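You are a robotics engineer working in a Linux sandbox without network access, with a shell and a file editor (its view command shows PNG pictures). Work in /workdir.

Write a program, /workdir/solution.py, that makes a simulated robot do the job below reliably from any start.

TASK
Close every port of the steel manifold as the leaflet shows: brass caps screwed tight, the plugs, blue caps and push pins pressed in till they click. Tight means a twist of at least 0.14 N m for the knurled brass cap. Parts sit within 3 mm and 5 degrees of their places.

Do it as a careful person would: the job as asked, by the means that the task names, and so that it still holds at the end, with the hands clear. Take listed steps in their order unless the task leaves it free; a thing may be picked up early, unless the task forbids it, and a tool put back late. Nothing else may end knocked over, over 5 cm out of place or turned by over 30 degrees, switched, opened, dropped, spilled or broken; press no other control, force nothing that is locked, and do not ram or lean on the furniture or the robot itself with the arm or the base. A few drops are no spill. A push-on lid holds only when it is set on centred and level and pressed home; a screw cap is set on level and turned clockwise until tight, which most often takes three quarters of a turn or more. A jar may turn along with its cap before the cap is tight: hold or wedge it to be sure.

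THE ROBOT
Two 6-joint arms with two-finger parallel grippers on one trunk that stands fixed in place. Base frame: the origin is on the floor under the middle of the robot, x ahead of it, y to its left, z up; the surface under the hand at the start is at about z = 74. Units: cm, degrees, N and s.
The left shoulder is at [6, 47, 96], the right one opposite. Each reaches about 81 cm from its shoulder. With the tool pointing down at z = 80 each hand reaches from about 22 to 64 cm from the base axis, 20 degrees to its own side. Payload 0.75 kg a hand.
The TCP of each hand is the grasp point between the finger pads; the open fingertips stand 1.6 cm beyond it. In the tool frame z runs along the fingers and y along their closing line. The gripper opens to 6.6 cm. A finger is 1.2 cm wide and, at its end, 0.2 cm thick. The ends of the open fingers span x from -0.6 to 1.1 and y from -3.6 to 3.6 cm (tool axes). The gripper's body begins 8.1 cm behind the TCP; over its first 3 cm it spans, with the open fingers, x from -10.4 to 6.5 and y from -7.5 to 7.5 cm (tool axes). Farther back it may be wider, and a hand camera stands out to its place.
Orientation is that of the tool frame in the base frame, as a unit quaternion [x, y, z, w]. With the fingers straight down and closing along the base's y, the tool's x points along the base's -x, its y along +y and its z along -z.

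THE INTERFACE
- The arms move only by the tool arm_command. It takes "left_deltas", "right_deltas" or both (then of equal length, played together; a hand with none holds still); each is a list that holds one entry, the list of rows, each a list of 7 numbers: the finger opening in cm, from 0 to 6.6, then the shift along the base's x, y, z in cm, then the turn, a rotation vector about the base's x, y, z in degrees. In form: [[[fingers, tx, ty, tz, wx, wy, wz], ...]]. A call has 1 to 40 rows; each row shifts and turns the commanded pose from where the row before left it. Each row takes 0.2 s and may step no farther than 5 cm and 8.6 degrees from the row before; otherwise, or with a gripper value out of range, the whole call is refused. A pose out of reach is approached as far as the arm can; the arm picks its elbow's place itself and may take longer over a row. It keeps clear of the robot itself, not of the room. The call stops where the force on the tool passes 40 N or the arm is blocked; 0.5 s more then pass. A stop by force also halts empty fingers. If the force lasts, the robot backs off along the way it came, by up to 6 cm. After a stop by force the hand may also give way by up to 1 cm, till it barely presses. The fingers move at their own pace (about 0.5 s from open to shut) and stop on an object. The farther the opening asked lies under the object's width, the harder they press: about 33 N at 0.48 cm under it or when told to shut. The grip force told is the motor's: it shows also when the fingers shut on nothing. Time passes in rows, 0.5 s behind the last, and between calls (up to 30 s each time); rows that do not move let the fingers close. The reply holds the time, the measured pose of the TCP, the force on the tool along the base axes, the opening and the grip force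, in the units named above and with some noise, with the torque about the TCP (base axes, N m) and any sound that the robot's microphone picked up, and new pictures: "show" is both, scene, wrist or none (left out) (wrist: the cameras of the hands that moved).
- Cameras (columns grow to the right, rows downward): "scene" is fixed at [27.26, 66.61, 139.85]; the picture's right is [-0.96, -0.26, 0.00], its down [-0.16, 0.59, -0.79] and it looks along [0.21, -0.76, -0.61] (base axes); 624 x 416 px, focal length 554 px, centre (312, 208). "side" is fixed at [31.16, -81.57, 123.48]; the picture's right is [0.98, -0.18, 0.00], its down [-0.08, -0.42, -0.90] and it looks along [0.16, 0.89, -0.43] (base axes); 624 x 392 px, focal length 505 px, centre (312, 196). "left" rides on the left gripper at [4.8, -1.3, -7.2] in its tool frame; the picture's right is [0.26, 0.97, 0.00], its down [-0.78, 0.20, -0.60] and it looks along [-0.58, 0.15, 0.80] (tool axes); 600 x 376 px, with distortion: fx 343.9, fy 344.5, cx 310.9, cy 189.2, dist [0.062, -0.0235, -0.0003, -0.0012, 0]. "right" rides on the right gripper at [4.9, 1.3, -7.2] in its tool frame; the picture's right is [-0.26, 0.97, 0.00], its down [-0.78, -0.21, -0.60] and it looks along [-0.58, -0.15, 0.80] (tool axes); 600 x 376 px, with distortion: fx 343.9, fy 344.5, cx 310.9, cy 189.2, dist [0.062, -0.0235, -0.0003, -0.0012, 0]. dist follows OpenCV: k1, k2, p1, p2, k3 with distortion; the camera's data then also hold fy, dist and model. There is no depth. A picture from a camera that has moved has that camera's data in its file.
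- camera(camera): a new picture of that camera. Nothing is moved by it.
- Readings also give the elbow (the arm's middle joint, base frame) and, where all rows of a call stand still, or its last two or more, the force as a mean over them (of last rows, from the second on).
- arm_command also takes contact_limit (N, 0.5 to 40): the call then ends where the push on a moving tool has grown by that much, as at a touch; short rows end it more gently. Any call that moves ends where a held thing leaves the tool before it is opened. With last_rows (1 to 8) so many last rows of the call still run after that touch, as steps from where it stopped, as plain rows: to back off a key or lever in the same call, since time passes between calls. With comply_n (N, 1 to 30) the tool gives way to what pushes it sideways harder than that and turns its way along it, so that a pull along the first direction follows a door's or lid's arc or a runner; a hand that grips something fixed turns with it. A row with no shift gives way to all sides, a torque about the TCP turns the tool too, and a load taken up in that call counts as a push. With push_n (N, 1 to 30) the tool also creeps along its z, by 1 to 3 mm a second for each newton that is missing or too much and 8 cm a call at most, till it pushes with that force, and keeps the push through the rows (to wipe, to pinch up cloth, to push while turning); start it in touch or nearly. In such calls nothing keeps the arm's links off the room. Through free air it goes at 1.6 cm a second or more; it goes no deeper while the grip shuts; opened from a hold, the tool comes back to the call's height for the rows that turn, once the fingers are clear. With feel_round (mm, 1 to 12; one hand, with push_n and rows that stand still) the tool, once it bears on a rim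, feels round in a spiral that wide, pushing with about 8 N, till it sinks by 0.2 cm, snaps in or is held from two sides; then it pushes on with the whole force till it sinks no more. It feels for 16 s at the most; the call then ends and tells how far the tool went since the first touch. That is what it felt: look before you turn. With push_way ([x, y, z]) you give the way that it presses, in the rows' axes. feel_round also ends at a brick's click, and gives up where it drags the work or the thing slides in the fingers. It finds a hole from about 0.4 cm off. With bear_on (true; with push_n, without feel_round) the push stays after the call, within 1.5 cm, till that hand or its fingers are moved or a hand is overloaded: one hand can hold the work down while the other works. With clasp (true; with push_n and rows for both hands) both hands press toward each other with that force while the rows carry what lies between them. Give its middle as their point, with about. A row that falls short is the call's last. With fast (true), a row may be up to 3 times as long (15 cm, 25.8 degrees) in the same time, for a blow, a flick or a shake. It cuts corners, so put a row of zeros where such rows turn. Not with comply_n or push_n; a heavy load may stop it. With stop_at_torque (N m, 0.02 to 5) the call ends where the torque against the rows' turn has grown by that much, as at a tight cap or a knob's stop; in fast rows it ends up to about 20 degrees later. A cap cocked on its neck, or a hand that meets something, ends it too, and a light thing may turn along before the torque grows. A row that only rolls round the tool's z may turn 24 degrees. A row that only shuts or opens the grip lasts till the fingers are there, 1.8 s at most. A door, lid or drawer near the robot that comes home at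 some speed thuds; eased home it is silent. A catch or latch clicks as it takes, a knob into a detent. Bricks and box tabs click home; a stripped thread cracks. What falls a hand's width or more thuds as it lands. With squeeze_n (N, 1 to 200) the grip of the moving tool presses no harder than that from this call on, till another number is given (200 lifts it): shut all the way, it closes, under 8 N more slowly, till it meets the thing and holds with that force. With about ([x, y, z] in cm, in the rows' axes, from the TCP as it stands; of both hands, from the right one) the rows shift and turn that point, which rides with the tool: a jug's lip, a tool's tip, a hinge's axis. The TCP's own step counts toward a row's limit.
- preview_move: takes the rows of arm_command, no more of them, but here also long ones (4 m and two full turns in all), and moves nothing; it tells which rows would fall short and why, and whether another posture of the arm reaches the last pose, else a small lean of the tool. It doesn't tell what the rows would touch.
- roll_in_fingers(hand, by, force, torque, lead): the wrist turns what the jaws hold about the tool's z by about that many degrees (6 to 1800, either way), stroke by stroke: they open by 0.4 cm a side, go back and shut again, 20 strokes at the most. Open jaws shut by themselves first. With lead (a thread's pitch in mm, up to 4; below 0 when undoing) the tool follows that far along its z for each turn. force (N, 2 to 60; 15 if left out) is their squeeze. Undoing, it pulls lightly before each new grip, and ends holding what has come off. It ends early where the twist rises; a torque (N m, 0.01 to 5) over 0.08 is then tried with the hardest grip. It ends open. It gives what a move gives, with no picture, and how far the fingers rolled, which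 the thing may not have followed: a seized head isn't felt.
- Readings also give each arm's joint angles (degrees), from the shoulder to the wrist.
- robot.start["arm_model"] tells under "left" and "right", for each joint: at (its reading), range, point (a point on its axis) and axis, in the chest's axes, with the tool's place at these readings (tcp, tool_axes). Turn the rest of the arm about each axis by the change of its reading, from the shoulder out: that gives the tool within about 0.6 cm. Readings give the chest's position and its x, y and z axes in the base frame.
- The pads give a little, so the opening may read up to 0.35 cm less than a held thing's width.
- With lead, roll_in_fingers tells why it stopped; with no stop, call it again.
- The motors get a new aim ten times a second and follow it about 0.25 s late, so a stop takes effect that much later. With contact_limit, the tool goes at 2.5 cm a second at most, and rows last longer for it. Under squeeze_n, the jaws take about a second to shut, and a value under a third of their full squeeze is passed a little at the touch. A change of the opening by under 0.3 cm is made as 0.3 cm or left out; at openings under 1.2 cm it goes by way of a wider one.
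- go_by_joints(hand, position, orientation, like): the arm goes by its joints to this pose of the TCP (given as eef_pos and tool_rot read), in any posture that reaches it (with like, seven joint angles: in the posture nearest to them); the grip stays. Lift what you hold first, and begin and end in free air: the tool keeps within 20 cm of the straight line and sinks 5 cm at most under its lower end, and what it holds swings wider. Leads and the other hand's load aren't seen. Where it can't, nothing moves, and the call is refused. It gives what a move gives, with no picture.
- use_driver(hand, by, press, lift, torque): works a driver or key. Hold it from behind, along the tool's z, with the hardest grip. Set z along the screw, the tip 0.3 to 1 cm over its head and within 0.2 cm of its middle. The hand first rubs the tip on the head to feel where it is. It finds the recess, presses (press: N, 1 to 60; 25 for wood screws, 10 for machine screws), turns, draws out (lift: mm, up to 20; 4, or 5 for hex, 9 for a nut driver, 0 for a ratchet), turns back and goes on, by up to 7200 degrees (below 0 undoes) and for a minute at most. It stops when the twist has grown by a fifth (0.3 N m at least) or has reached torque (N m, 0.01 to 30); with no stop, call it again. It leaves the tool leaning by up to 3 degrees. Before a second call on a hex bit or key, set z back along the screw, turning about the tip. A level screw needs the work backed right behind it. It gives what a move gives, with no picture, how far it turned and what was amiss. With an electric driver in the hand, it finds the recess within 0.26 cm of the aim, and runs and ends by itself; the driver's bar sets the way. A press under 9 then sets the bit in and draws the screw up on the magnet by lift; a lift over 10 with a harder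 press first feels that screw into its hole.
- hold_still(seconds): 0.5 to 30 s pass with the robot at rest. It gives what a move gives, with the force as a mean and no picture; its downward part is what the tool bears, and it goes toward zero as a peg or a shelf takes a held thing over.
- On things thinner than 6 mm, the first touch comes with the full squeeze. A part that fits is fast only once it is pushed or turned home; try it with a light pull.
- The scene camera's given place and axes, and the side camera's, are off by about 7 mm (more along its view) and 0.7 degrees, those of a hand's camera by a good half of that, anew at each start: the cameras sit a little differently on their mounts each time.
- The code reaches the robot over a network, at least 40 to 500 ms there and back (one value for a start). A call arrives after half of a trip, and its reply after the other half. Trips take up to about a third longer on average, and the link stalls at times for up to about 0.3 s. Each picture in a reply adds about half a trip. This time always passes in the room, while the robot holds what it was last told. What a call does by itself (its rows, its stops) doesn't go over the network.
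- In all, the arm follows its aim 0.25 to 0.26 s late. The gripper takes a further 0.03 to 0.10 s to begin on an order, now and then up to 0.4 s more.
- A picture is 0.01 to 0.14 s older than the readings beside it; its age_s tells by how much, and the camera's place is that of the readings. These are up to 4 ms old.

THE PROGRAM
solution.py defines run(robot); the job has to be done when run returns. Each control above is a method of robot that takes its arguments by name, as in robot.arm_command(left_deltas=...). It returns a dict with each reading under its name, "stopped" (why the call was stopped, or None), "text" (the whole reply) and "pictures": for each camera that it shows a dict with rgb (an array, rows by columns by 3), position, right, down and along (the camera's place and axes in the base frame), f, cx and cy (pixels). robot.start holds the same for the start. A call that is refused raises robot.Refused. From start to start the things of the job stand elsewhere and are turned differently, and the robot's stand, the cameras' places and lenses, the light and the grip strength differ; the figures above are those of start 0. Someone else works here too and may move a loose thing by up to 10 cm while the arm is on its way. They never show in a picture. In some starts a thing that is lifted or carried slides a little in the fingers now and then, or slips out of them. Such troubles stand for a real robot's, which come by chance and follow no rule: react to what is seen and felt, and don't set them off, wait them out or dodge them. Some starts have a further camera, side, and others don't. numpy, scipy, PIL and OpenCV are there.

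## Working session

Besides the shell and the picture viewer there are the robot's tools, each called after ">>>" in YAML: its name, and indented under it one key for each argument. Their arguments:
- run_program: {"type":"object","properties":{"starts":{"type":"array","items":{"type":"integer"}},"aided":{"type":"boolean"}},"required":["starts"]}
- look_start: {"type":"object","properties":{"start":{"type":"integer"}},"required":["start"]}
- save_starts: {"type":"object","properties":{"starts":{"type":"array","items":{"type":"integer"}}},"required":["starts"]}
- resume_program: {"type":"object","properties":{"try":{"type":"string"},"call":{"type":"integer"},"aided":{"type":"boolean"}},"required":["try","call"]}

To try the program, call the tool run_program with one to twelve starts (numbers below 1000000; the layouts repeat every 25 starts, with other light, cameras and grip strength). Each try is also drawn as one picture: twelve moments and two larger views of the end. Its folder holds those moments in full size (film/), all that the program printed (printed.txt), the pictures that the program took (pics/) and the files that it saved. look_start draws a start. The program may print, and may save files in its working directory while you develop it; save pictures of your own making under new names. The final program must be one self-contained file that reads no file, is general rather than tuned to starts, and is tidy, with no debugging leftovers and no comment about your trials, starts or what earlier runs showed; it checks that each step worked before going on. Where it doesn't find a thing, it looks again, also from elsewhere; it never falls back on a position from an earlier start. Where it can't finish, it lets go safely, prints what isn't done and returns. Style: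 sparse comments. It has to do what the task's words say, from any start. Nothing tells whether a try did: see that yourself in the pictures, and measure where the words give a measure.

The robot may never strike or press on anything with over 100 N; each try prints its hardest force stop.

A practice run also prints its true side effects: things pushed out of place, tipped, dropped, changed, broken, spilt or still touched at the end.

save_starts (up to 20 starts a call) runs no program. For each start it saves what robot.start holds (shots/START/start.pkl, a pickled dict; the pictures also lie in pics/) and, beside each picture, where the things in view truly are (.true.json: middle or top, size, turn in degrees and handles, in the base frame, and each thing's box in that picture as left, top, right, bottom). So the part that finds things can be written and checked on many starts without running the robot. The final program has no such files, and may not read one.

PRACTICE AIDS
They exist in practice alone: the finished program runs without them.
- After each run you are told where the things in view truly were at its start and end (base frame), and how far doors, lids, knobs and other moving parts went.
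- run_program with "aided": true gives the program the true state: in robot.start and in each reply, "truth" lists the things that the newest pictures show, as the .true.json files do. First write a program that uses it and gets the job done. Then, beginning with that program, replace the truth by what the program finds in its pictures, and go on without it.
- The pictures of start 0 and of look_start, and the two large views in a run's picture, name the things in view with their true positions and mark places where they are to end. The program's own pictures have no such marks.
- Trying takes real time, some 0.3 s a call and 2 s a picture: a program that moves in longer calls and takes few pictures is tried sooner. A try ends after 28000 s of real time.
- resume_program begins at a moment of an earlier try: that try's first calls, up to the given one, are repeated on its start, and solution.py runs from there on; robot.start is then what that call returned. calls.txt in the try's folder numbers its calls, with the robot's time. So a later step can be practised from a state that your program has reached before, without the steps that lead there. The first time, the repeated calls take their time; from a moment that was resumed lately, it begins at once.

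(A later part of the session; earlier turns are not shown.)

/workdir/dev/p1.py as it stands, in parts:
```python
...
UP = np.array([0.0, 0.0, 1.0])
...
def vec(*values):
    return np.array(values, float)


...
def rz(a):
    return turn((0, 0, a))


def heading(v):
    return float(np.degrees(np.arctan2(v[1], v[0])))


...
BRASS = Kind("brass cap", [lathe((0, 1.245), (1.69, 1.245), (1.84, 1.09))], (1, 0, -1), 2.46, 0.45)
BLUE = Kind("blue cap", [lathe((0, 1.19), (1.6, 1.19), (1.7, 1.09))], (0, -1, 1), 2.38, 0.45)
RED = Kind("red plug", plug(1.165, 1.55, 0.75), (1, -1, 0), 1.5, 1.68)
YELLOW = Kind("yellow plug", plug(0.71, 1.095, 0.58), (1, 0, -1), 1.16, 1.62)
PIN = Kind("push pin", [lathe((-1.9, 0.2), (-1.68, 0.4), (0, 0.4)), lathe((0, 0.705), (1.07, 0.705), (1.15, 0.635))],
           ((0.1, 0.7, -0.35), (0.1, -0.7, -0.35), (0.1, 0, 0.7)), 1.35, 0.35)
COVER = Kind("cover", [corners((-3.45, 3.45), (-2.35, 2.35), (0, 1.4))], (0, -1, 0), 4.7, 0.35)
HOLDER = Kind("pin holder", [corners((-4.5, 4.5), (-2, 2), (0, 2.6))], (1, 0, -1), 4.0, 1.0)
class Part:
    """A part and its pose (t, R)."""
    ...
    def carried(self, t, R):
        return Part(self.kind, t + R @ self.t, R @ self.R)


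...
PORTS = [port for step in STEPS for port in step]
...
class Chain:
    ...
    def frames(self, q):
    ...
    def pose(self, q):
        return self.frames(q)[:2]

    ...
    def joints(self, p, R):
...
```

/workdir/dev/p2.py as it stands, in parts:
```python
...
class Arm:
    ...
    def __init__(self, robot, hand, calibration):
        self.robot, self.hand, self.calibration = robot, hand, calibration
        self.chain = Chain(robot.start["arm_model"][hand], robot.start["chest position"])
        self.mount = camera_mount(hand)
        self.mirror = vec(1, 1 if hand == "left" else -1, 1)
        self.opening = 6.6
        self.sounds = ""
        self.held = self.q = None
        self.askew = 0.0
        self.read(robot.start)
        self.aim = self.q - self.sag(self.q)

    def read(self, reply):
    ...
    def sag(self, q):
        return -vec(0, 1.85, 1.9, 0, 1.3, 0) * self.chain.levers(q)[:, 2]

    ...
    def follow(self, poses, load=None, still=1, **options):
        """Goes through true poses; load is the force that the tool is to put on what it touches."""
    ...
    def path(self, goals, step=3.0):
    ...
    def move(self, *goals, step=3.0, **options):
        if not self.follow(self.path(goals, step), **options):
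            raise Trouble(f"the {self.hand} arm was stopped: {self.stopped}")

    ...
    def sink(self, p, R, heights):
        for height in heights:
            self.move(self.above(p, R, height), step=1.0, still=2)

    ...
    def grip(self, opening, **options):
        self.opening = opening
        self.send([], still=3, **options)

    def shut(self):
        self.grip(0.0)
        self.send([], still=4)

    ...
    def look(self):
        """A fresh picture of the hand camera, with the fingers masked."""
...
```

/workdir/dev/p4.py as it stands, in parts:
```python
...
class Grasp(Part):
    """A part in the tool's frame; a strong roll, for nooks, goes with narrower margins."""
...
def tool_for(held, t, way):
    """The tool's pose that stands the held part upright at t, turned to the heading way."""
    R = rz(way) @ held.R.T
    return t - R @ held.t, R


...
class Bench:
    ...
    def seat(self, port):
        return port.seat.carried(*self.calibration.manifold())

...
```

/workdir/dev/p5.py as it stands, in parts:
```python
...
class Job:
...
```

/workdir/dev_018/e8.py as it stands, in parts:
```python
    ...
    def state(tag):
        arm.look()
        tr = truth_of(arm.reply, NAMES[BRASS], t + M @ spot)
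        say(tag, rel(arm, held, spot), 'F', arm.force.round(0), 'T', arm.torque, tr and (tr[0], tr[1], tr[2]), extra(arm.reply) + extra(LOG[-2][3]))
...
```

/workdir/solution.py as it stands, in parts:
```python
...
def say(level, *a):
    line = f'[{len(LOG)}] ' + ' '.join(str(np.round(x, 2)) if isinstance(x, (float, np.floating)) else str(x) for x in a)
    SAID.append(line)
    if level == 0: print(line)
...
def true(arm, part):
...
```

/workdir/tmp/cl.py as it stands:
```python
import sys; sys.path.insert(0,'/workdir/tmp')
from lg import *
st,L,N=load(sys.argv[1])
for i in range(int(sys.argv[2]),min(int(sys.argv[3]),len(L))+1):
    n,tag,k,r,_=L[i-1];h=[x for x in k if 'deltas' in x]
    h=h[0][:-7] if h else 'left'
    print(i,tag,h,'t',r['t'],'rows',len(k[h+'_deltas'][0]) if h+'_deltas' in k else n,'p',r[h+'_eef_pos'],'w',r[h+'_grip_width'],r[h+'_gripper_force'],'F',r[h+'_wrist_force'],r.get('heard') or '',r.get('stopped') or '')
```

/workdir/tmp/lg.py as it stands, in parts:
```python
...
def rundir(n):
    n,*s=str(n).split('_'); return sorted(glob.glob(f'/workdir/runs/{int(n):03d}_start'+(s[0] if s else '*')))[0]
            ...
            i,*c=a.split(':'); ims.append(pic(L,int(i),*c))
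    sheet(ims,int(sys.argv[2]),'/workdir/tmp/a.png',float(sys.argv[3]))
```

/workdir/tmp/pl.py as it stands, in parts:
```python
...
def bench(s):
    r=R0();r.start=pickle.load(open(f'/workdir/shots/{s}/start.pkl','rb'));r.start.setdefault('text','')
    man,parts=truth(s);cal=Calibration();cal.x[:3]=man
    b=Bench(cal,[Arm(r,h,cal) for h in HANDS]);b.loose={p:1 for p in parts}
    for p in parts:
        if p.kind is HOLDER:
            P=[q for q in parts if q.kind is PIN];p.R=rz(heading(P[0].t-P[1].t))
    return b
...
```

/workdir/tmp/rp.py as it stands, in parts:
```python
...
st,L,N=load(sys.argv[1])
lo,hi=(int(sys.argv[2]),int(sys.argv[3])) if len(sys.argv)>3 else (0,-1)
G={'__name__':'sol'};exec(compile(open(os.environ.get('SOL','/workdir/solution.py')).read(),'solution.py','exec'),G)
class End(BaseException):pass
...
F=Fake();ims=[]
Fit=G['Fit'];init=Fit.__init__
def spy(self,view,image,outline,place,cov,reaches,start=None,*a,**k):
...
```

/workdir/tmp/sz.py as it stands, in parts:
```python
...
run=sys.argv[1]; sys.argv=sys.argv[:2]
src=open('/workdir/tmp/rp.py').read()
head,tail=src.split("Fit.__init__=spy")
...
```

>>> run_program:
  starts: [100,110,111,106,107,108]
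  aided: true

```text
start 100: the program ran to its end; ended at 1401 s after 890 calls; force stops 0; side effects: none; picture: runs/019_start100/film.png
truly, at the start (base frame, cm): valve face cover middle [59.0, 23.6, 74.7], turned -94.0 degrees; large port plug middle [68.7, -9.1, 75.3], turned -77.0 degrees; large port plug middle [68.7, -19.7, 75.3], turned -106.0 degrees; small port plug middle [54.7, -17.3, 75.3], turned -106.0 degrees; small port plug middle [60.0, -24.0, 75.3], turned -63.0 degrees; small port plug middle [58.0, -33.4, 75.3], turned -85.0 degrees; thread cap middle [41.6, -13.2, 74.8], turned -110.0 degrees; thread cap middle [49.0, -28.6, 74.8], turned -75.0 degrees; knurled brass cap middle [35.6, 11.0, 74.9], turned -79.0 degrees; knurled brass cap middle [48.2, 23.0, 74.9], turned -63.0 degrees; push pin middle [67.0, 28.2, 76.2], turned -80.0 degrees; push pin middle [67.8, 23.9, 76.2], turned -80.0 degrees; steel manifold middle [55.7, 1.0, 77.3], turned -90.0 degrees; push pin holder middle [67.4, 26.0, 75.3], turned -80.0 degrees
truly, at the end (base frame, cm): valve face cover middle [59.0, 23.6, 74.7], turned -94.0 degrees; large port plug middle [68.7, -9.1, 75.3], turned -77.0 degrees; large port plug middle [68.7, -19.7, 75.3], turned -106.0 degrees; small port plug middle [54.7, -17.3, 75.3], turned -106.0 degrees; small port plug middle [60.0, -24.0, 75.3], turned -63.0 degrees; small port plug middle [58.0, -33.4, 75.3], turned -85.0 degrees; thread cap middle [41.6, -13.2, 74.8], turned -110.0 degrees; thread cap middle [49.0, -28.6, 74.8], turned -75.0 degrees; knurled brass cap middle [52.5, 10.6, 80.2], turned -23.0 degrees; knurled brass cap middle [39.0, 0.1, 74.9], turned -51.0 degrees; push pin middle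 [67.0, 28.2, 76.2], turned -80.0 degrees; push pin middle [67.8, 23.9, 76.2], turned -80.0 degrees; steel manifold middle [55.7, 1.0, 77.3], turned -90.0 degrees
[68] TROUBLE M1 the left arm was stopped: stopped in row 8 (left hand): the held thing left the tool; the commanded pose is now the measured one
[68] recover left [52.02 15.73 84.14] 0.0
[73] after ['TRUE-me [  1.83   6.89 -10.19] z[74.0, 75.8] yaw -4.0 tilt 180']
[193] no plan M2 []
[339] TROUBLE M2 the brass cap does not find its port
[339] recover right [52.85 -8.47 84.23] 2.37
[446] TROUBLE M2 the brass cap does not find its port
[446] recover right [52.88 -8.31 84.34] 2.37
[553] TROUBLE M2 the brass cap does not find its port
[553] recover right [52.95 -8.43 84.25] 2.37
[660] TROUBLE M2 the brass cap does not find its port
[660] recover right [53.19 -8.27 84.65] 2.37
[767] TROUBLE M2 the brass cap does not find its port
[767] recover right [53.12 -8.12 84.47] 2.37
[874] TROUBLE M2 the brass cap does not find its port
[874] recover right [52.78 -8.27 84.19] 2.37
Traceback (most recent call last):
  File "solution.py", line 1511, in run
    try: main(Spy(robot))
         ~~~~^^^^^^^^^^^^
  File "solution.py", line 1468, in main
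    job.close(port)
    ~~~~~~~~~^^^^^^
  File "solution.py", line 1451, in close
    raise Trouble("no more tries")
<run_path>.Trouble: no more tries
calls 890 cpu 29

start 110: the program ran to its end; ended at 1527 s after 885 calls; force stops 0; side effects: none; picture: runs/019_start110/film.png
truly, at the start (base frame, cm): valve face cover middle [52.9, 11.8, 74.7], turned -54.0 degrees; large port plug middle [68.8, -27.3, 75.3], turned -66.0 degrees; large port plug middle [61.7, -27.8, 75.3], turned -75.0 degrees; small port plug middle [69.2, -16.5, 75.3], turned -123.0 degrees; small port plug middle [64.0, -37.8, 75.3], turned -91.0 degrees; small port plug middle [55.2, -42.3, 75.3], turned -58.0 degrees; thread cap middle [37.7, -24.6, 74.8], turned -61.0 degrees; thread cap middle [47.2, -31.2, 74.8], turned -60.0 degrees; knurled brass cap middle [38.5, -1.5, 74.9], turned -114.0 degrees; knurled brass cap middle [55.3, 21.1, 74.9], turned -112.0 degrees; push pin middle [65.1, 19.2, 76.2], turned -72.0 degrees; push pin middle [66.5, 15.0, 76.2], turned -72.0 degrees; steel manifold middle [55.7, -9.0, 77.3], turned -90.0 degrees; push pin holder middle [65.8, 17.1, 75.3], turned -72.0 degrees
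truly, at the end (base frame, cm): valve face cover middle [58.7, -9.0, 79.2], turned -90.0 degrees; large port plug middle [58.7, -18.8, 78.7], turned -39.0 degrees; large port plug middle [58.7, 0.8, 78.7], turned -27.0 degrees; small port plug middle [52.5, -12.6, 78.7], turned -150.0 degrees; small port plug middle [52.5, -9.0, 78.7], turned -56.0 degrees; small port plug middle [52.5, -5.4, 78.7], turned -19.0 degrees; thread cap middle [58.7, -3.0, 80.2], turned 62.0 degrees; thread cap middle [58.7, -15.0, 80.2], turned -30.0 degrees; knurled brass cap middle [52.5, 0.6, 80.2], turned -68.0 degrees; knurled brass cap middle [52.5, -18.6, 80.2], turned -124.0 degrees; push pin middle [58.7, -6.8, 79.6], turned -87.0 degrees; push pin middle [58.7, -11.2, 79.6], turned -82.0 degrees
[561] TROUBLE X the blue cap is no longer where it was
[561] recover right [ 37.58 -23.94  77.97] 4.29
[566] after ['TRUE-me [ 3.71  2.95 -4.01] z[74.0, 75.7] yaw -61.0 tilt 0']
calls 885 cpu 39

start 111: the program ran to its end; ended at 1505 s after 832 calls; force stops 0; side effects: none; picture: runs/019_start111/film.png
truly, at the start (base frame, cm): valve face cover middle [50.6, 20.2, 74.7], turned -114.0 degrees; large port plug middle [66.3, -5.8, 75.3], turned -98.0 degrees; large port plug middle [73.7, -23.7, 75.3], turned -76.0 degrees; small port plug middle [45.9, -8.3, 75.3], turned -83.0 degrees; small port plug middle [59.8, -21.5, 75.3], turned -72.0 degrees; small port plug middle [49.8, -20.4, 75.3], turned -112.0 degrees; thread cap middle [35.9, -13.4, 74.8], turned -126.0 degrees; thread cap middle [62.0, -29.8, 74.8], turned -107.0 degrees; knurled brass cap middle [46.2, 11.4, 74.9], turned -93.0 degrees; knurled brass cap middle [48.2, 28.4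, 74.9], turned -88.0 degrees; push pin middle [65.2, 28.1, 76.2], turned -106.0 degrees; push pin middle [64.0, 23.9, 76.2], turned -106.0 degrees; steel manifold middle [55.7, 1.0, 77.3], turned -90.0 degrees
truly, at the end (base frame, cm): valve face cover middle [58.7, 1.0, 79.2], turned -90.0 degrees; large port plug middle [58.7, -8.8, 78.7], turned -32.0 degrees; large port plug middle [58.7, 10.8, 78.7], turned 34.0 degrees; small port plug middle [52.5, 4.6, 78.7], turned -59.0 degrees; small port plug middle [52.5, 1.0, 78.7], turned -54.0 degrees; small port plug middle [52.5, -2.6, 78.7], turned -96.0 degrees; thread cap middle [58.7, 7.0, 80.2], turned -104.0 degrees; thread cap middle [58.7, -5.0, 80.2], turned -80.0 degrees; knurled brass cap middle [52.5, -8.6, 80.2], turned -113.0 degrees; knurled brass cap middle [52.5, 10.6, 80.2], turned -58.0 degrees; push pin middle [58.7, -1.2, 79.6], turned -99.0 degrees; push pin middle [58.7, 3.2, 79.6], turned -119.0 degrees; push pin holder middle [64.7, 25.9, 75.3], turned -106.0 degrees
[323] no plan valve face []
[633] TROUBLE T the fingers missed the red plug
[633] recover right [66.12 -6.96 78.14] 2.7
[639] after ['TRUE-me [ 0.33  0.81 -4.15] z[74.0, 76.6] yaw -97.0 tilt 0']
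calls 832 cpu 37

start 106: the program ran to its end; ended at 1219 s after 545 calls; force stops 0; side effects: none; picture: runs/019_start106/film.png
truly, at the start (base frame, cm): valve face cover middle [55.3, 21.2, 74.7], turned -72.0 degrees; large port plug middle [65.5, -16.4, 75.3], turned -98.0 degrees; large port plug middle [67.8, -25.0, 75.3], turned -96.0 degrees; small port plug middle [49.6, -16.8, 75.3], turned -96.0 degrees; small port plug middle [57.3, -19.3, 75.3], turned -113.0 degrees; small port plug middle [68.1, -29.9, 75.3], turned -58.0 degrees; thread cap middle [37.0, -7.9, 74.8], turned -92.0 degrees; thread cap middle [36.2, -15.5, 74.8], turned -94.0 degrees; knurled brass cap middle [38.3, 15.4, 74.9], turned -55.0 degrees; knurled brass cap middle [39.8, 26.2, 74.9], turned -55.0 degrees; push pin middle [64.2, 21.3, 76.2], turned -94.0 degrees; push pin middle [64.0, 16.9, 76.2], turned -94.0 degrees; steel manifold middle [55.7, 1.0, 77.3], turned -90.0 degrees; push pin holder middle [64.1, 19.1, 75.3], turned -94.0 degrees
truly, at the end (base frame, cm): valve face cover middle [55.3, 21.2, 74.7], turned -72.0 degrees; large port plug middle [65.5, -16.4, 75.3], turned -98.0 degrees; large port plug middle [67.8, -25.0, 75.3], turned -96.0 degrees; small port plug middle [49.6, -16.8, 75.3], turned -96.0 degrees; small port plug middle [57.3, -19.3, 75.3], turned -113.0 degrees; small port plug middle [68.1, -29.9, 75.3], turned -58.0 degrees; thread cap middle [37.0, -7.9, 74.8], turned -92.0 degrees; thread cap middle [36.2, -15.5, 74.8], turned -94.0 degrees; knurled brass cap middle [52.5, 10.6, 80.2], turned -4.0 degrees; knurled brass cap middle [52.5, -8.6, 80.2], turned -54.0 degrees; push pin middle [64.2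, 21.3, 76.2], turned -94.0 degrees; push pin middle [64.0, 16.9, 76.2], turned -94.0 degrees; push pin holder middle [64.1, 19.1, 75.3], turned -94.0 degrees
[217] TROUBLE M2 the right arm was stopped: stopped in row 7 (right hand): the held thing left the tool; the commanded pose is now the measured one
[217] recover right [37.29  1.78 79.56] 0.0
[222] after ['TRUE-me [-0.8   0.67 -5.53] z[74.0, 75.8] yaw -81.0 tilt 0']
[430] TROUBLE M2 the brass cap does not get tight
[430] recover right [52.26 -8.21 84.51] 3.5
[435] after ['TRUE-me [-0.   -0.24 -5.18] z[79.3, 81.1] yaw -54.0 tilt 0']
[435] no plan M2 []
[457] no plan M2 []
[479] no plan M2 []
[501] no plan M2 []
[523] no plan M2 []
Traceback (most recent call last):
  File "solution.py", line 1511, in run
    try: main(Spy(robot))
         ~~~~^^^^^^^^^^^^
  File "solution.py", line 1468, in main
    job.close(port)
    ~~~~~~~~~^^^^^^
  File "solution.py", line 1451, in close
    raise Trouble("no more tries")
<run_path>.Trouble: no more tries
calls 545 cpu 22

start 107: the program ran to its end; ended at 1341 s after 788 calls; force stops 0; side effects: none; picture: runs/019_start107/film.png
truly, at the start (base frame, cm): valve face cover middle [58.7, 26.8, 74.7], turned -88.0 degrees; large port plug middle [65.2, -15.1, 75.3], turned -113.0 degrees; large port plug middle [62.7, -21.3, 75.3], turned -104.0 degrees; small port plug middle [43.0, -7.4, 75.3], turned -84.0 degrees; small port plug middle [54.6, -23.3, 75.3], turned -93.0 degrees; small port plug middle [48.6, -21.2, 75.3], turned -118.0 degrees; thread cap middle [44.7, -16.5, 74.8], turned -109.0 degrees; thread cap middle [46.0, -27.5, 74.8], turned -99.0 degrees; knurled brass cap middle [46.1, 20.2, 74.9], turned -87.0 degrees;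 knurled brass cap middle [50.6, 30.2, 74.9], turned -107.0 degrees; push pin middle [68.1, 25.5, 76.2], turned -93.0 degrees; push pin middle [67.9, 21.1, 76.2], turned -93.0 degrees; steel manifold middle [55.7, 1.0, 77.3], turned -90.0 degrees; leaflet middle [80.0, -4.1, 87.3], turned -92.0 degrees; push pin holder middle [68.0, 23.3, 75.3], turned -93.0 degrees
truly, at the end (base frame, cm): valve face cover middle [58.7, 0.9, 79.2], turned -90.0 degrees; large port plug middle [58.7, -8.8, 78.7], turned -101.0 degrees; large port plug middle [58.7, 10.8, 78.7], turned -65.0 degrees; small port plug middle [52.5, 4.6, 78.7], turned -78.0 degrees; small port plug middle [52.5, 1.0, 78.7], turned -73.0 degrees; small port plug middle [52.5, -2.6, 78.7], turned -105.0 degrees; thread cap middle [58.7, 7.0, 80.2], turned -84.0 degrees; thread cap middle [58.7, -5.0, 80.2], turned -176.0 degrees; knurled brass cap middle [52.5, 10.6, 80.2], turned -47.0 degrees; knurled brass cap middle [52.5, -8.6, 80.2], turned -117.0 degrees; push pin middle [58.7, -1.2, 79.6], turned -118.0 degrees; push pin middle [58.7, 3.2, 79.5], turned -110.0 degrees
calls 788 cpu 37

start 108: the program ran to its end; ended at 1424 s after 757 calls; force stops 0; side effects: none; picture: runs/019_start108/film.png
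truly, at the start (base frame, cm): valve face cover middle [50.3, 26.2, 74.7], turned -122.0 degrees; large port plug middle [65.7, -12.2, 75.3], turned -80.0 degrees; large port plug middle [64.7, -29.9, 75.3], turned -110.0 degrees; small port plug middle [54.9, -15.5, 75.3], turned -127.0 degrees; small port plug middle [46.6, -19.8, 75.3], turned -55.0 degrees; small port plug middle [57.2, -27.1, 75.3], turned -91.0 degrees; thread cap middle [45.9, -12.0, 74.8], turned -125.0 degrees; thread cap middle [38.4, -19.9, 74.8], turned -55.0 degrees; knurled brass cap middle [36.9, 7.0, 74.9], turned -68.0 degrees; knurled brass cap middle [60.7, 30.8, 74.9], turned -124.0 degrees; push pin middle [70.9, 24.7, 76.2], turned -108.0 degrees; push pin middle [69.6, 20.5, 76.2], turned -108.0 degrees; steel manifold middle [55.7, 1.0, 77.3], turned -90.0 degrees; push pin holder middle [70.3, 22.6, 75.3], turned -108.0 degrees
truly, at the end (base frame, cm): valve face cover middle [58.7, 1.0, 79.2], turned -90.0 degrees; large port plug middle [58.7, -8.8, 78.7], turned -75.0 degrees; large port plug middle [58.7, 10.8, 78.7], turned -59.0 degrees; small port plug middle [52.5, 1.0, 78.7], turned -118.0 degrees; small port plug middle [52.5, 4.6, 78.7], turned -125.0 degrees; small port plug middle [52.5, -2.6, 78.7], turned -63.0 degrees; thread cap middle [58.7, 7.0, 80.2], turned -116.0 degrees; thread cap middle [58.7, -5.0, 80.2], turned 53.0 degrees; knurled brass cap middle [52.5, 10.6, 80.2], turned -9.0 degrees; knurled brass cap middle [52.5, -8.6, 80.2], turned -139.0 degrees; push pin middle [58.7, -1.2, 79.5], turned -131.0 degrees; push pin middle [58.7, 3.2, 79.6], turned -128.0 degrees
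calls 757 cpu 29
```

```bash
cd /workdir; python3 tmp/cl.py 19_100 62 73 | cut -c1-170; python3 tmp/cl.py 19_106 212 219 | cut -c1-170; python3 tmp/cl.py 15 60 68 | cut -c1-170; for s in 100 106 107 108 110 111; do tmp/sd 19_$s 0 450 'stroke' | sed -E 's/.*stroke ([0-9]+) ([-0-9.]+) .*\] (None)?/\1:\2/; s/0\././' | cut -c1-12| tr '\n' ' ' | sed 's/ 0:/\n0:/g'; echo; done; python3 tmp/lg.py 19_100 2 1 73 96
```

```text
62 pick brass cap left t 114.5 rows 1 p [48.1, 22.71, 76.17] w 4.4 0.1 F [-6.5, 4.8, 3.4]  
63 pick brass cap left t 116.0 rows 3 p [48.14, 22.69, 76.18] w 2.41 22.6 F [-4.9, 4.4, 2.4]  
64 pick brass cap left t 117.5 rows 4 p [48.15, 22.68, 76.16] w 2.41 23.2 F [-4.5, 3.6, 2.7]  
65 pick brass cap left t 119.6 rows 7 p [48.29, 22.62, 79.35] w 2.41 22.9 F [-0.4, 1.2, -4.8]  
66 pick brass cap left t 120.5 rows 1 p [48.3, 22.6, 79.38] w 2.41 23.3 F [0.5, 0.1, -6.4]  
67 fit M1 left t 121.7 rows 2 p [48.49, 22.47, 80.59] w 2.41 23.0 F [-0.5, 0.3, -6.0]  
68 fit M1 left t 124.5 rows 14 p [52.09, 15.33, 84.0] w 0.0 17.9 F [0.2, -0.4, -1.1]  stopped in row 8 (left hand): the held thing left the tool; the commanded pose is no
69 fit M1 left t 125.9 rows 3 p [52.05, 15.33, 83.98] w 1.11 0.0 F [-3.7, 2.2, -1.1]  
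70 fit M1 left t 127.2 rows 3 p [52.05, 15.33, 83.98] w 1.11 0.0 F [-2.2, 1.3, 0.4]  
71 fit M1 left t 129.5 rows 8 p [52.06, 15.39, 86.83] w 1.11 0.0 F [1.3, -0.2, -4.8]  
72 inspect left t 132.0 rows 9 p [45.15, 17.59, 88.75] w 6.59 0.0 F [-6.5, 6.3, -0.5]  
73 inspect left t 132.8 rows 1 p [45.15, 17.58, 88.76] w 6.59 0.0 F [-6.4, 5.8, 0.2]  
212 pick brass cap right t 445.0 rows 1 p [37.62, 1.58, 76.94] w 4.4 0.1 F [-5.2, -6.4, 1.7]  
213 pick brass cap right t 446.6 rows 3 p [37.62, 1.5, 76.26] w 4.4 0.1 F [-7.1, -10.7, 3.0]  
214 pick brass cap right t 447.5 rows 1 p [37.64, 1.51, 76.26] w 4.4 0.0 F [-7.0, -9.6, 2.8]  
215 pick brass cap right t 449.3 rows 3 p [37.69, 1.51, 76.26] w 2.4 32.3 F [-6.4, -9.1, 2.9]  
216 pick brass cap right t 450.8 rows 4 p [37.71, 1.52, 76.26] w 2.4 33.1 F [-5.6, -8.4, 2.5]  
217 pick brass cap right t 453.7 rows 7 p [37.75, 1.6, 79.43] w 0.0 25.4 F [-1.6, -0.8, 0.6]  stopped in row 7 (right hand): the held thing left the tool; the commanded p
218 pick brass cap right t 455.3 rows 3 p [37.74, 1.6, 79.43] w 1.1 0.0 F [-0.8, -1.1, 0.5]  
219 pick brass cap right t 456.6 rows 3 p [37.74, 1.6, 79.43] w 1.1 0.1 F [-0.5, -2.0, -0.8]  
60 pick brass cap left t 104.5 rows 1 p [38.0, 11.73, 76.84] w 4.4 0.1 F [-6.5, 5.6, 2.9]  
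61 pick brass cap left t 105.7 rows 3 p [38.1, 11.6, 76.13] w 4.4 0.1 F [-5.7, 6.3, 3.1]  
62 pick brass cap left t 106.4 rows 1 p [38.1, 11.59, 76.13] w 4.4 0.1 F [-4.9, 6.3, 2.3]  
63 pick brass cap left t 107.9 rows 3 p [38.14, 11.5, 76.15] w 2.41 33.4 F [-0.5, 1.0, 1.7]  
64 pick brass cap left t 109.2 rows 4 p [38.13, 11.5, 76.14] w 2.41 33.2 F [-0.1, 1.4, 1.6]  
65 pick brass cap left t 111.2 rows 7 p [38.33, 11.3, 78.78] w 0.0 24.6 F [1.3, -1.6, 0.4]  stopped in row 5 (left hand): the held thing left the tool; the commanded pose
0:.04 1:.08 2:.1 3:.08 4:.06 5:.05 6:.09 7:.05 8:.11 9:.05 10:.06 11:.23 12:.19 
0:.15 1:.12 2:.14 3:.14 4:.08 5:.1 6:.06 7:.11 8:.1 9:.08 10:.09 11:.34 12:.31
0:.1 1:.0 2:.02 3:-.01 4:-.01 5:.02 6:.01 7:.04 8:.08 9:.0 10:.08 11:.12 12:.15 13:.17 14:.17 15:.22 16:.17 17:.2 18:.13 19:.14 20:.07 21:.17 22:.18 23:.2 24:.12 25:.18 
0:.07 1:.01 2:.03 3:.01 4:.08 5:.04 6:.05 7:.08 8:.06 9:.05 10:.05 11:.37 12:.35
0:.02 1:.01 2:.03 3:.02 4:.01 5:.05 6:.01 7:-.05 8:.05 9:.01 10:-.01 11:.32 12:.31 
0:.08 1:.05 2:.08 3:.06 4:.04 5:.12 6:.05 7:.04 8:.04 9:.05 10:.14 11:.32 12:.26
0:.03 1:.03 2:.06 3:.1 4:.03 5:.04 6:.05 7:.06 8:.11 9:.05 10:.04 11:.22 12:.33 
0:.04 1:-.05 2:-.03 3:-.02 4:.07 5:-.02 6:.12 7:.02 8:-.03 9:-.06 10:-.02 11:.16 12:.14 13:.19 14:.25
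0:.05 1:.03 2:.04 3:.03 4:.04 5:.17 6:.09 7:.01 8:.02 9:.07 10:.05 11:.19 12:.22 
0:.09 1:.08 2:.06 3:.17 4:.11 5:.11 6:.06 7:.1 8:.07 9:.07 10:.1 11:.26 12:.24
0:.01 1:.01 2:.01 3:.02 4:.14 5:.08 6:.08 7:.01 8:.09 9:.05 10:.01 11:.26 12:.27 
```

```bash
cd /workdir; cat > tmp/ck.py <<'EOF'
"""python3 tmp/ck.py RUN N: replays the run's own solution.py up to call N and writes the job's state to dev/state.py"""
import sys,os; sys.path.insert(0,'/workdir/tmp')
from lg import *
import base64,gc
run,n=sys.argv[1],int(sys.argv[2])
os.environ['SOL']=rundir(run)+'/solution.py'
sys.argv=[0,run,0,n]
exec(open('/workdir/tmp/rp.py').read().split("Fit=G['Fit']")[0])
G['say']=lambda *a:None
try:G['main'](G['Spy'](F))
except End:
    tb=sys.exc_info()[2];frames=[]
    while tb:frames.append(tb.tb_frame);tb=tb.tb_next
job=next(f.f_locals['job'] for f in frames if 'job' in f.f_locals)
def P(p):return None if p is None else (p.kind.name,p.t,p.R)
# the aim is as it was after call N, not as the next call would set it
send=next((f for f in frames if f.f_code.co_name=='send'),None)
S=dict(x=job.calibration.x,P=job.calibration.P,model=st['arm_model'],chest=st['chest position'],
  arms=[dict(mount=a.mount,opening=a.opening,aim=a.aim,held=P(a.held),askew=a.askew) for a in job.arms],
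  loose=[(P(p),s) for p,s in job.bench.loose.items()],closed=[p.name for p in job.bench.closed])
if send:
    a=send.f_locals['self'];k=job.arms.index(a);rows=np.array(send.f_locals['now']+send.f_locals['rows']);p,R=a.chain.pose(a.aim)
    for r in rows[::-1]:p=p-r[1:4];R=G['turn'](r[4:]).T@R
    S['arms'][k]['aim']=a.chain.joints(p,R)
    last=[l[2][a.hand+'_deltas'] for l in L[:n] if a.hand+'_deltas' in l[2]][-1];S['arms'][k]['opening']=last[0][-1][0]
S['stack']=[(f.f_code.co_name,{k:(P(v) if isinstance(v,G['Part']) else v) for k,v in f.f_locals.items() if isinstance(v,(G['Part'],float,int,np.ndarray))}) for f in frames if f.f_code.co_filename=='solution.py']
print([s[0] for s in S['stack']],S['closed'])
open('/workdir/dev/state.py','w').write('\nimport pickle,base64\nSTATE=pickle.loads(base64.b64decode(%r))\n'%base64.b64encode(pickle.dumps(S))+'''
KINDS={k.name:k for k in (BRASS,BLUE,RED,YELLOW,PIN,COVER,HOLDER)}
def unP(p):return None if p is None else Part(KINDS[p[0]],p[1],p[2])
def restored(robot):
    S=STATE;robot.start=dict(robot.start,arm_model=S['model']);robot.start['chest position']=S['chest']
    job=Job(robot);job.calibration.x,job.calibration.P=S['x'].copy(),S['P'].copy()
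    for a,d in zip(job.arms,S['arms']):
        a.__dict__.update(d);a.held=unP(d['held'])
    job.bench.loose={unP(p):s for p,s in S['loose']};job.bench.closed=[p for p in PORTS if p.name in S['closed']]
    return job
def frame(name):return next(f for n,f in STATE['stack'] if n==name)
''')
EOF
tmp/sd 19_106 320 350 stroke | cut -c1-60; python3 tmp/ck.py 19_106 325
cat > dev/x1.py <<'EOF'

def main(robot):
    job=restored(robot);arm=job.arms[1];port=PORTS[1];f=frame('screw');grasp=unP(f['grasp']);way=f['way'];seat=f['seat'];swing=45
    for k,(limit,height,stepa) in enumerate([(.1,0,5),(.14,0,5),(.14,0,5),(.18,0,5),(.18,0,5),(.22,0,5),(.22,0,5),(.26,0,5),(.18,-.15,5),(.22,-.15,5),(.26,-.15,5),(.22,0,8),(.26,0,8),(.22,0,2),(.26,0,2)]):
        arm.held=None
        arm.grip(BRASS.release + 0.2)
        w=heading(-arm.pose()[1][:,0])
        arm.move(*[tool_for(grasp, seat + (height + lift) * UP, a) for a, lift in ((w, 0.5), ((w+way+50)/2, 1), (way+50, 1))])
        arm.sink(*tool_for(grasp, seat + height * UP, way + swing), (0.4, 0))
        arm.look();t0=true(arm,job.bench.seat(port))
        arm.shut();a0=heading(-arm.pose()[1][:,0]);tq0=-arm.torque @ arm.pose()[1][:, 2]
        arm.follow([tool_for(grasp, seat + height * UP, way + swing - angle) for angle in np.arange(stepa,91,stepa)], still=2, stop_at_torque=limit)
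        st=arm.stopped;tq=-arm.torque @ arm.pose()[1][:, 2]
        say(0,limit,height,stepa,'before',t0[-18:],'turned',a0-heading(-arm.pose()[1][:,0]),'tq',tq0,tq,grasp.carried(*arm.pose()).t - seat,(st or '')[:110])
EOF
dev/mk p1.py p2.py p3.py p4.py p5.py state.py x1.py
```

```text
[323] stroke 10 0.08 [0.02 0. -0.02] [-9.36 -10.34 4.27] Non
[330] stroke 11 0.12 [0.04 -0.03 -0.15] [-12.75 -12.7 0.61] 
[337] stroke 12 0.15 [-0.22 0.01 -0.33] [-8.92 -9.1 0.79] No
[344] stroke 13 0.17 [0.08 -0.05 0.03] [-12.75 -13.11 0.13] 
['main', 'close', 'fit_into', 'screw', 'sink', 'move', 'follow', 'send', 'call'] ['M1']
```

>>> resume_program:
  try: "019_start106"
  call: 325
  aided: true

```text
start 106: the program ran to its end; ended at 989 s after 121 calls; force stops 0; side effects: mf test1 is still touched; picture: runs/020_start106/film.png
truly, at the start (base frame, cm): valve face cover middle [55.3, 21.2, 74.7], turned -72.0 degrees; large port plug middle [65.5, -16.4, 75.3], turned -98.0 degrees; large port plug middle [67.8, -25.0, 75.3], turned -96.0 degrees; small port plug middle [49.6, -16.8, 75.3], turned -96.0 degrees; small port plug middle [57.3, -19.3, 75.3], turned -113.0 degrees; small port plug middle [68.1, -29.9, 75.3], turned -58.0 degrees; thread cap middle [37.0, -7.9, 74.8], turned -92.0 degrees; thread cap middle [36.2, -15.5, 74.8], turned -94.0 degrees; knurled brass cap middle [38.3, 15.4, 74.9], turned -55.0 degrees; knurled brass cap middle [39.8, 26.2, 74.9], turned -55.0 degrees; push pin middle [64.2, 21.3, 76.2], turned -94.0 degrees; push pin middle [64.0, 16.9, 76.2], turned -94.0 degrees; steel manifold middle [55.7, 1.0, 77.3], turned -90.0 degrees; push pin holder middle [64.1, 19.1, 75.3], turned -94.0 degrees
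truly, at the end (base frame, cm): valve face cover middle [55.3, 21.2, 74.7], turned -72.0 degrees; large port plug middle [65.5, -16.4, 75.3], turned -98.0 degrees; large port plug middle [67.8, -25.0, 75.3], turned -96.0 degrees; small port plug middle [49.6, -16.8, 75.3], turned -96.0 degrees; small port plug middle [57.3, -19.3, 75.3], turned -113.0 degrees; small port plug middle [68.1, -29.9, 75.3], turned -58.0 degrees; thread cap middle [37.0, -7.9, 74.8], turned -92.0 degrees; thread cap middle [36.2, -15.5, 74.8], turned -94.0 degrees; knurled brass cap middle [52.5, 10.6, 80.2], turned -4.0 degrees; knurled brass cap middle [52.5, -8.6, 80.2], turned -54.0 degrees; push pin middle [64.2, 21.3, 76.2], turned -94.0 degrees; push pin middle [64.0, 16.9, 76.2], turned -94.0 degrees; steel manifold middle [55.7, 1.0, 77.3], turned -90.0 degrees; leaflet middle [80.1, 1.2, 87.3], turned -91.0 degrees; push pin holder middle [64.1, 19.1, 75.3], turned -94.0 degrees; penetrating oil can middle [87.7, -35.0, 82.1], turned -80.0 degrees
[8] 0.1 0 5 before 2] yaw 36.0 tilt 0 turned 89.21 tq 0.04 0.21 [-0.06 -0.01 -0.24] 
[16] 0.14 0 5 before ] yaw -46.0 tilt 0 turned 13.12 tq 0.07 -0.26 [-0.04 -0.02 -0.06] stopped in row 4 (right hand): the torque grew by the amount asked; the commanded pose is now the measured one
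[24] 0.14 0 5 before ] yaw -47.0 tilt 0 turned 89.93 tq 0.09 0.18 [-0.06 -0.    0.02] 
[32] 0.18 0 5 before ] yaw -54.0 tilt 0 turned 88.93 tq 0.06 0.19 [-0.25 -0.01 -0.17] 
[40] 0.18 0 5 before ] yaw -54.0 tilt 0 turned 89.23 tq 0.06 0.16 [-0.07 -0.02 -0.19] 
[48] 0.22 0 5 before ] yaw -54.0 tilt 0 turned 90.03 tq 0.04 0.12 [-0.03 -0.01 -0.25] 
[56] 0.22 0 5 before ] yaw -54.0 tilt 0 turned 90.07 tq 0.09 0.15 [-0.08 -0.02 -0.05] 
[64] 0.26 0 5 before ] yaw -54.0 tilt 0 turned 89.77 tq 0.06 0.16 [-0.05  0.01 -0.02] 
[72] 0.18 -0.15 5 before ] yaw -54.0 tilt 0 turned 89.11 tq 0.09 0.1 [-0.12 -0.01 -0.29] 
[80] 0.22 -0.15 5 before ] yaw -54.0 tilt 0 turned 89.78 tq 0.1 0.14 [ 0.06 -0.03 -0.3 ] 
[88] 0.26 -0.15 5 before ] yaw -54.0 tilt 0 turned 89.5 tq 0.05 0.18 [-0.14  0.01 -0.35] 
[96] 0.22 0 8 before ] yaw -54.0 tilt 0 turned 42.12 tq -0.11 -0.16 [ 0.09  0.08 -0.06] stopped in row 7 (right hand): the torque grew by the amount asked; the commanded pose is now the measured one
[104] 0.26 0 8 before ] yaw -54.0 tilt 0 turned 87.46 tq 0.18 0.2 [-0.09 -0.02  0.  ] 
[112] 0.22 0 2 before ] yaw -54.0 tilt 0 turned 43.3 tq -0.05 -0.17 [ 0.12  0.08 -0.06] stopped in row 24 (right hand): the torque grew by the amount asked; the commanded pose is now the measured on
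[121] 0.26 0 2 before ] yaw -54.0 tilt 0 turned 90.2 tq -0.08 0.14 [ 0.17 -0.04  0.07] 
calls 121 cpu 2
```

```bash
cd /workdir; python3 tmp/lg.py 20 2 1 4 12; cat > dev/x1.py <<'EOF'

def main(robot):
    job=restored(robot);arm=job.arms[1];port=PORTS[1];f=frame('screw');grasp=unP(f['grasp']);way=f['way'];seat=f['seat'];swing=45
    say(0,'grasp',grasp.t,np.degrees(np.arccos(-grasp.R[2,2])),Grasp(BRASS,16).t)
    def roll(a,n,**k):
        q=arm.aim.copy();arm.send([q+vec(0,0,0,0,0,a*(i+1)/n) for i in range(n)],still=2,**k)
        return round(float(-arm.torque @ arm.pose()[1][:, 2]),2)
    def back(g,height,a):
        arm.grip(BRASS.release + 0.2)
        w=heading(-arm.pose()[1][:,0])
        arm.move(*[tool_for(g, seat + (height + lift) * UP, a) for a, lift in ((w, 0.5), ((w+a+5)/2, 1), (a+5, 1))])
        arm.sink(*tool_for(g, seat + height * UP, a), (0.4, 0))
    back(grasp,0,way+45);arm.shut()
    arm.follow([tool_for(grasp, seat, way + swing - angle) for angle in np.arange(5,91,5)], still=2)
    for tilt,height in ((8,0.5),(8,.25),(8,0),(8,-.2),(16,0),(4,0)):
        g=Grasp(BRASS,tilt)
        for limit in (.14,.18,.22,.26):
            back(g,height,way+15)
            free=roll(4,2)
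            arm.look();t0=true(arm,job.bench.seat(port))
            arm.shut();q0=arm.q[5];tq0=round(float(-arm.torque @ arm.pose()[1][:, 2]),2);gf=arm.reply['right_gripper_force']
            tq=roll(24,8,stop_at_torque=limit)
            say(0,tilt,height,limit,t0[-16:-7],'turned',arm.q[5]-q0,'tq',free,tq0,tq,gf,arm.width,g.carried(*arm.pose()).t - seat,(arm.stopped or '')[:17])
            if not arm.stopped:break
EOF
dev/mk p1.py p2.py p3.py p4.py p5.py state.py x1.py
```

```text
Traceback (most recent call last):
  File "/workdir/tmp/lg.py", line 33, in <module>
    i,*c=a.split(':'); ims.append(pic(L,int(i),*c))
                                  ~~~^^^^^^^^^^^^^
  File "/workdir/tmp/lg.py", line 20, in pic
    p=picture(L,i,cam)
  File "/workdir/tmp/lg.py", line 8, in picture
    P=L[i-1][3]['pictures']; cam=cam or [c for c in P if c in('left','right')][0]
                                        ~~~~~~~~~~~~~~~~~~~~~~~~~~~~~~~~~~~~~~^^^
IndexError: list index out of range
```

>>> resume_program:
  try: "019_start106"
  call: 325
  aided: true

```text
start 106: the program ran to its end; ended at 894 s after 115 calls; force stops 0; side effects: mf test1 is still touched; picture: runs/021_start106/film.png
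truly, at the start (base frame, cm): valve face cover middle [55.3, 21.2, 74.7], turned -72.0 degrees; large port plug middle [65.5, -16.4, 75.3], turned -98.0 degrees; large port plug middle [67.8, -25.0, 75.3], turned -96.0 degrees; small port plug middle [49.6, -16.8, 75.3], turned -96.0 degrees; small port plug middle [57.3, -19.3, 75.3], turned -113.0 degrees; small port plug middle [68.1, -29.9, 75.3], turned -58.0 degrees; thread cap middle [37.0, -7.9, 74.8], turned -92.0 degrees; thread cap middle [36.2, -15.5, 74.8], turned -94.0 degrees; knurled brass cap middle [38.3, 15.4, 74.9], turned -55.0 degrees; knurled brass cap middle [39.8, 26.2, 74.9], turned -55.0 degrees; push pin middle [64.2, 21.3, 76.2], turned -94.0 degrees; push pin middle [64.0, 16.9, 76.2], turned -94.0 degrees; steel manifold middle [55.7, 1.0, 77.3], turned -90.0 degrees; push pin holder middle [64.1, 19.1, 75.3], turned -94.0 degrees
truly, at the end (base frame, cm): valve face cover middle [55.3, 21.2, 74.7], turned -72.0 degrees; large port plug middle [65.5, -16.4, 75.3], turned -98.0 degrees; large port plug middle [67.8, -25.0, 75.3], turned -96.0 degrees; small port plug middle [49.6, -16.8, 75.3], turned -96.0 degrees; small port plug middle [57.3, -19.3, 75.3], turned -113.0 degrees; small port plug middle [68.1, -29.9, 75.3], turned -58.0 degrees; thread cap middle [37.0, -7.9, 74.8], turned -92.0 degrees; thread cap middle [36.2, -15.5, 74.8], turned -94.0 degrees; knurled brass cap middle [52.5, 10.6, 80.2], turned -4.0 degrees; knurled brass cap middle [52.5, -8.6, 80.2], turned -54.0 degrees; push pin middle [64.2, 21.3, 76.2], turned -94.0 degrees; push pin middle [64.0, 16.9, 76.2], turned -94.0 degrees; steel manifold middle [55.7, 1.0, 77.3], turned -90.0 degrees; leaflet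 middle [80.1, 1.2, 87.3], turned -91.0 degrees; push pin holder middle [64.1, 19.1, 75.3], turned -94.0 degrees; penetrating oil can middle [87.7, -35.0, 82.1], turned -80.0 degrees
[0] grasp [ 0.51 -0.    2.32] 14.86 [0.56 0.   2.26]
[16] 8 0.5 0.14 yaw -44.0 turned 23.7 tq 0.11 0.08 0.06 33.3 2.4 [0.17 0.14 0.29] stopped in row 9 
[25] 8 0.5 0.18 yaw -48.0 turned 23.35 tq 0.07 0.18 0.28 33.2 2.4 [-0.02  0.02  0.35] 
[34] 8 0.25 0.14 yaw -54.0 turned 6.45 tq 0.11 0.06 -0.18 33.2 2.4 [0.08 0.1  0.2 ] stopped in row 3 
[43] 8 0.25 0.18 yaw -54.0 turned 23.31 tq 0.03 0.1 0.28 33.4 2.4 [ 0.04  0.07 -0.12] 
[52] 8 0 0.14 yaw -54.0 turned 23.83 tq 0.1 0.06 0.29 33.2 2.4 [ 0.17  0.14 -0.29] 
[61] 8 -0.2 0.14 yaw -54.0 turned 9.36 tq 0.07 0.03 -0.15 32.7 2.4 [ 0.09  0.12 -0.39] stopped in row 4 
[70] 8 -0.2 0.18 yaw -54.0 turned 23.88 tq 0.11 0.06 0.29 33.3 2.4 [ 0.04  0.06 -0.32] 
[79] 16 0 0.14 yaw -54.0 turned 6.18 tq 0.06 0.09 -0.12 33.3 2.4 [-0.06  0.01 -0.34] stopped in row 3 
[88] 16 0 0.18 yaw -54.0 turned 4.72 tq 0.06 0.02 -0.15 32.8 2.4 [-0.05 -0.02 -0.26] stopped in row 3 
[97] 16 0 0.22 yaw -54.0 turned 7.72 tq 0.1 0.02 -0.15 33.2 2.42 [-0.1  -0.01 -0.14] stopped in row 4 
[106] 16 0 0.26 yaw -54.0 turned 23.98 tq 0.11 0.11 0.27 33.1 2.49 [ 0.04  0.16 -0.19] 
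[115] 4 0 0.14 yaw -54.0 turned 23.68 tq 0.05 0.08 0.26 32.3 2.38 [ 0.19  0.1  -0.12] 
calls 115 cpu 1
```

View /workdir/tmp/a.png

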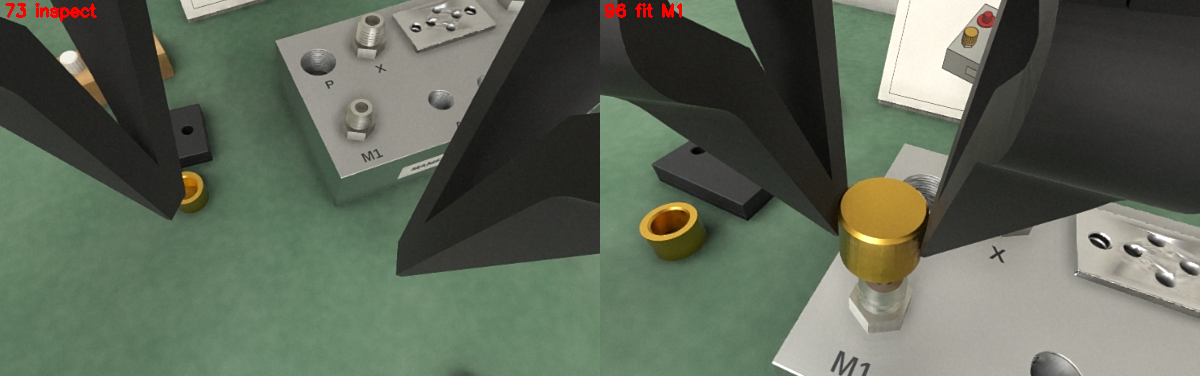

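```bash
cd /workdir; cat > dev/x1.py <<'EOF'

def main(robot):
    job=restored(robot);arm=next(a for a in job.arms if a.pose()[0][2]<88);port=PORTS[len(job.bench.closed)];f=frame('screw');grasp=unP(f['grasp']);way=f['way'];seat=f['seat'];swing=45
    def tq():return round(float(-arm.torque @ arm.pose()[1][:, 2]),2)
    def roll(a,n,**k):
        q=arm.aim.copy();arm.send([q+vec(0,0,0,0,0,a*(i+1)/n) for i in range(n)],still=2,**k)
        return tq()
    def back(g,height,a,text):
        arm.grip(BRASS.release + 0.2)
        w=heading(-arm.pose()[1][:,0])
        arm.move(*[tool_for(g, seat + (height + lift) * UP, a) for a, lift in ((w, 0.5), ((w+a+5)/2, 1), (a+5, 1))])
        arm.sink(*tool_for(g, seat + height * UP, a), (0.4, 0))
        free=roll(3,2)
        arm.look();say(0,text,'->',true(arm,job.bench.seat(port))[-16:-7],'free',free)
        arm.shut()
    back(grasp,0,way+45,'start')
    for k in range(3):
        arm.follow([tool_for(grasp, seat, way + swing - angle) for angle in np.arange(5,91,5)], still=2)
        back(grasp,0,way+(45 if k<2 else 15),f'swing {tq()}')
    g=grasp
    roll(24,8);back(g,0,way+15,f'roll {tq()} {arm.reply[arm.hand+"_gripper_force"]}')
    z=arm.chain.pose(arm.aim)[1][:,2]*23.5
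    arm.read(robot.arm_command(**{arm.hand+'_deltas':[[[0,0,0,0,*z]]]}));arm.aim=arm.aim+vec(0,0,0,0,0,23.5)
    back(g,0,way+15,f'quick roll {tq()}')
    arm.read(robot.roll_in_fingers(hand=arm.hand,by=25,torque=.5,force=60));arm.aim=arm.q-arm.sag(arm.q);arm.opening=arm.width;print(arm.reply['text'][:300])
    back(g,0,way+15,f'rif {tq()}')
    for name,load in (('y12',(0,12,0)),('-y12',(0,-12,0)),('y22',(0,22,0)),('-y22',(0,-22,0))):
        R=rz(way)
        arm.follow([tool_for(g, seat, way + 15)], load=R@load,still=3)
        arm.follow([tool_for(g, seat, way + 15 - angle) for angle in np.arange(3,31,3)], load=R@load,still=2)
        t=f'{name} {tq()} w{arm.width} {g.carried(*arm.pose()).t - seat} {arm.stopped}'
        arm.follow([tool_for(g, seat, way - 15)],still=2)
        back(g,0,way+15,t)
    arm.grip(4)
EOF
dev/mk p1.py p2.py p3.py p4.py p5.py state.py x1.py
```

```text
(no output)
```

>>> resume_program:
  try: "019_start106"
  call: 325
  aided: true

```text
start 106: the program ran to its end; ended at 883 s after 107 calls; force stops 0; side effects: none; picture: runs/022_start106/film.png
truly, at the start (base frame, cm): valve face cover middle [55.3, 21.2, 74.7], turned -72.0 degrees; large port plug middle [65.5, -16.4, 75.3], turned -98.0 degrees; large port plug middle [67.8, -25.0, 75.3], turned -96.0 degrees; small port plug middle [49.6, -16.8, 75.3], turned -96.0 degrees; small port plug middle [57.3, -19.3, 75.3], turned -113.0 degrees; small port plug middle [68.1, -29.9, 75.3], turned -58.0 degrees; thread cap middle [37.0, -7.9, 74.8], turned -92.0 degrees; thread cap middle [36.2, -15.5, 74.8], turned -94.0 degrees; knurled brass cap middle [38.3, 15.4, 74.9], turned -55.0 degrees; knurled brass cap middle [39.8, 26.2, 74.9],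 turned -55.0 degrees; push pin middle [64.2, 21.3, 76.2], turned -94.0 degrees; push pin middle [64.0, 16.9, 76.2], turned -94.0 degrees; steel manifold middle [55.7, 1.0, 77.3], turned -90.0 degrees; push pin holder middle [64.1, 19.1, 75.3], turned -94.0 degrees
truly, at the end (base frame, cm): valve face cover middle [55.3, 21.2, 74.7], turned -72.0 degrees; large port plug middle [65.5, -16.4, 75.3], turned -98.0 degrees; large port plug middle [67.8, -25.0, 75.3], turned -96.0 degrees; small port plug middle [49.6, -16.8, 75.3], turned -96.0 degrees; small port plug middle [57.3, -19.3, 75.3], turned -113.0 degrees; small port plug middle [68.1, -29.9, 75.3], turned -58.0 degrees; thread cap middle [37.0, -7.9, 74.8], turned -92.0 degrees; thread cap middle [36.2, -15.5, 74.8], turned -94.0 degrees; knurled brass cap middle [52.5, 10.6, 80.2], turned -4.0 degrees; knurled brass cap middle [52.5, -8.6, 80.2], turned -54.0 degrees; push pin middle [64.2, 21.3, 76.2], turned -94.0 degrees; push pin middle [64.0, 16.9, 76.2], turned -94.0 degrees; steel manifold middle [55.7, 1.0, 77.3], turned -90.0 degrees; leaflet middle [80.1, 1.2, 87.3], turned -91.0 degrees; push pin holder middle [64.1, 19.1, 75.3], turned -94.0 degrees; penetrating oil can middle [87.7, -35.0, 82.1], turned -80.0 degrees
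[6] start ->  yaw 36.0 free 0.12
[15] swing 0.11 -> yaw -45.0 free 0.1
[24] swing 0.19 -> yaw -54.0 free 0.11
[33] swing 0.17 -> yaw -54.0 free 0.1
[42] roll 0.29 32.8 -> yaw -54.0 free 0.13
[51] quick roll 0.26 -> yaw -54.0 free 0.05
t: 793.9
left_eef_pos: [32.66, 39.84, 100.17]
left_tool_rot: [0.157, 0.987, 0.007, 0.025]
left_wrist_force: [1.1, -0.8, 0.0]
left_mean force: [0.05, 0.21, -0.03]
left_torque: [0.0, 0.01, 0.01]
left_grip_width: 6.6
left_gripper_force: 0.1
left_joint angles: [15.8, -16.2, 0.0, 118.4, -1.2, 75.1, -2.0]
[60] rif 0.14 -> yaw -54.0 free 0.1
[71] y12 0.22 w2.4 [-0.12 -0.02 -0.07] None -> yaw -54.0 free 0.09
[82] -y12 0.05 w2.4 [-0.12 -0.12 -0.08] None -> yaw -54.0 free 0.03
[93] y22 -0.2 w2.42 [ 0.02  0.11 -0.14] stopped in row 5 (right hand): the arm was blocked; the commanded pose is now the measured one -> yaw -54.0 free 0.04
[104] -y22 -0.31 w2.4 [-0.06 -0.14 -0.17] stopped in row 6 (right hand): the arm was blocked; the commanded pose is now the measured one -> yaw -54.0 free 0.05
calls 107 cpu 1
```

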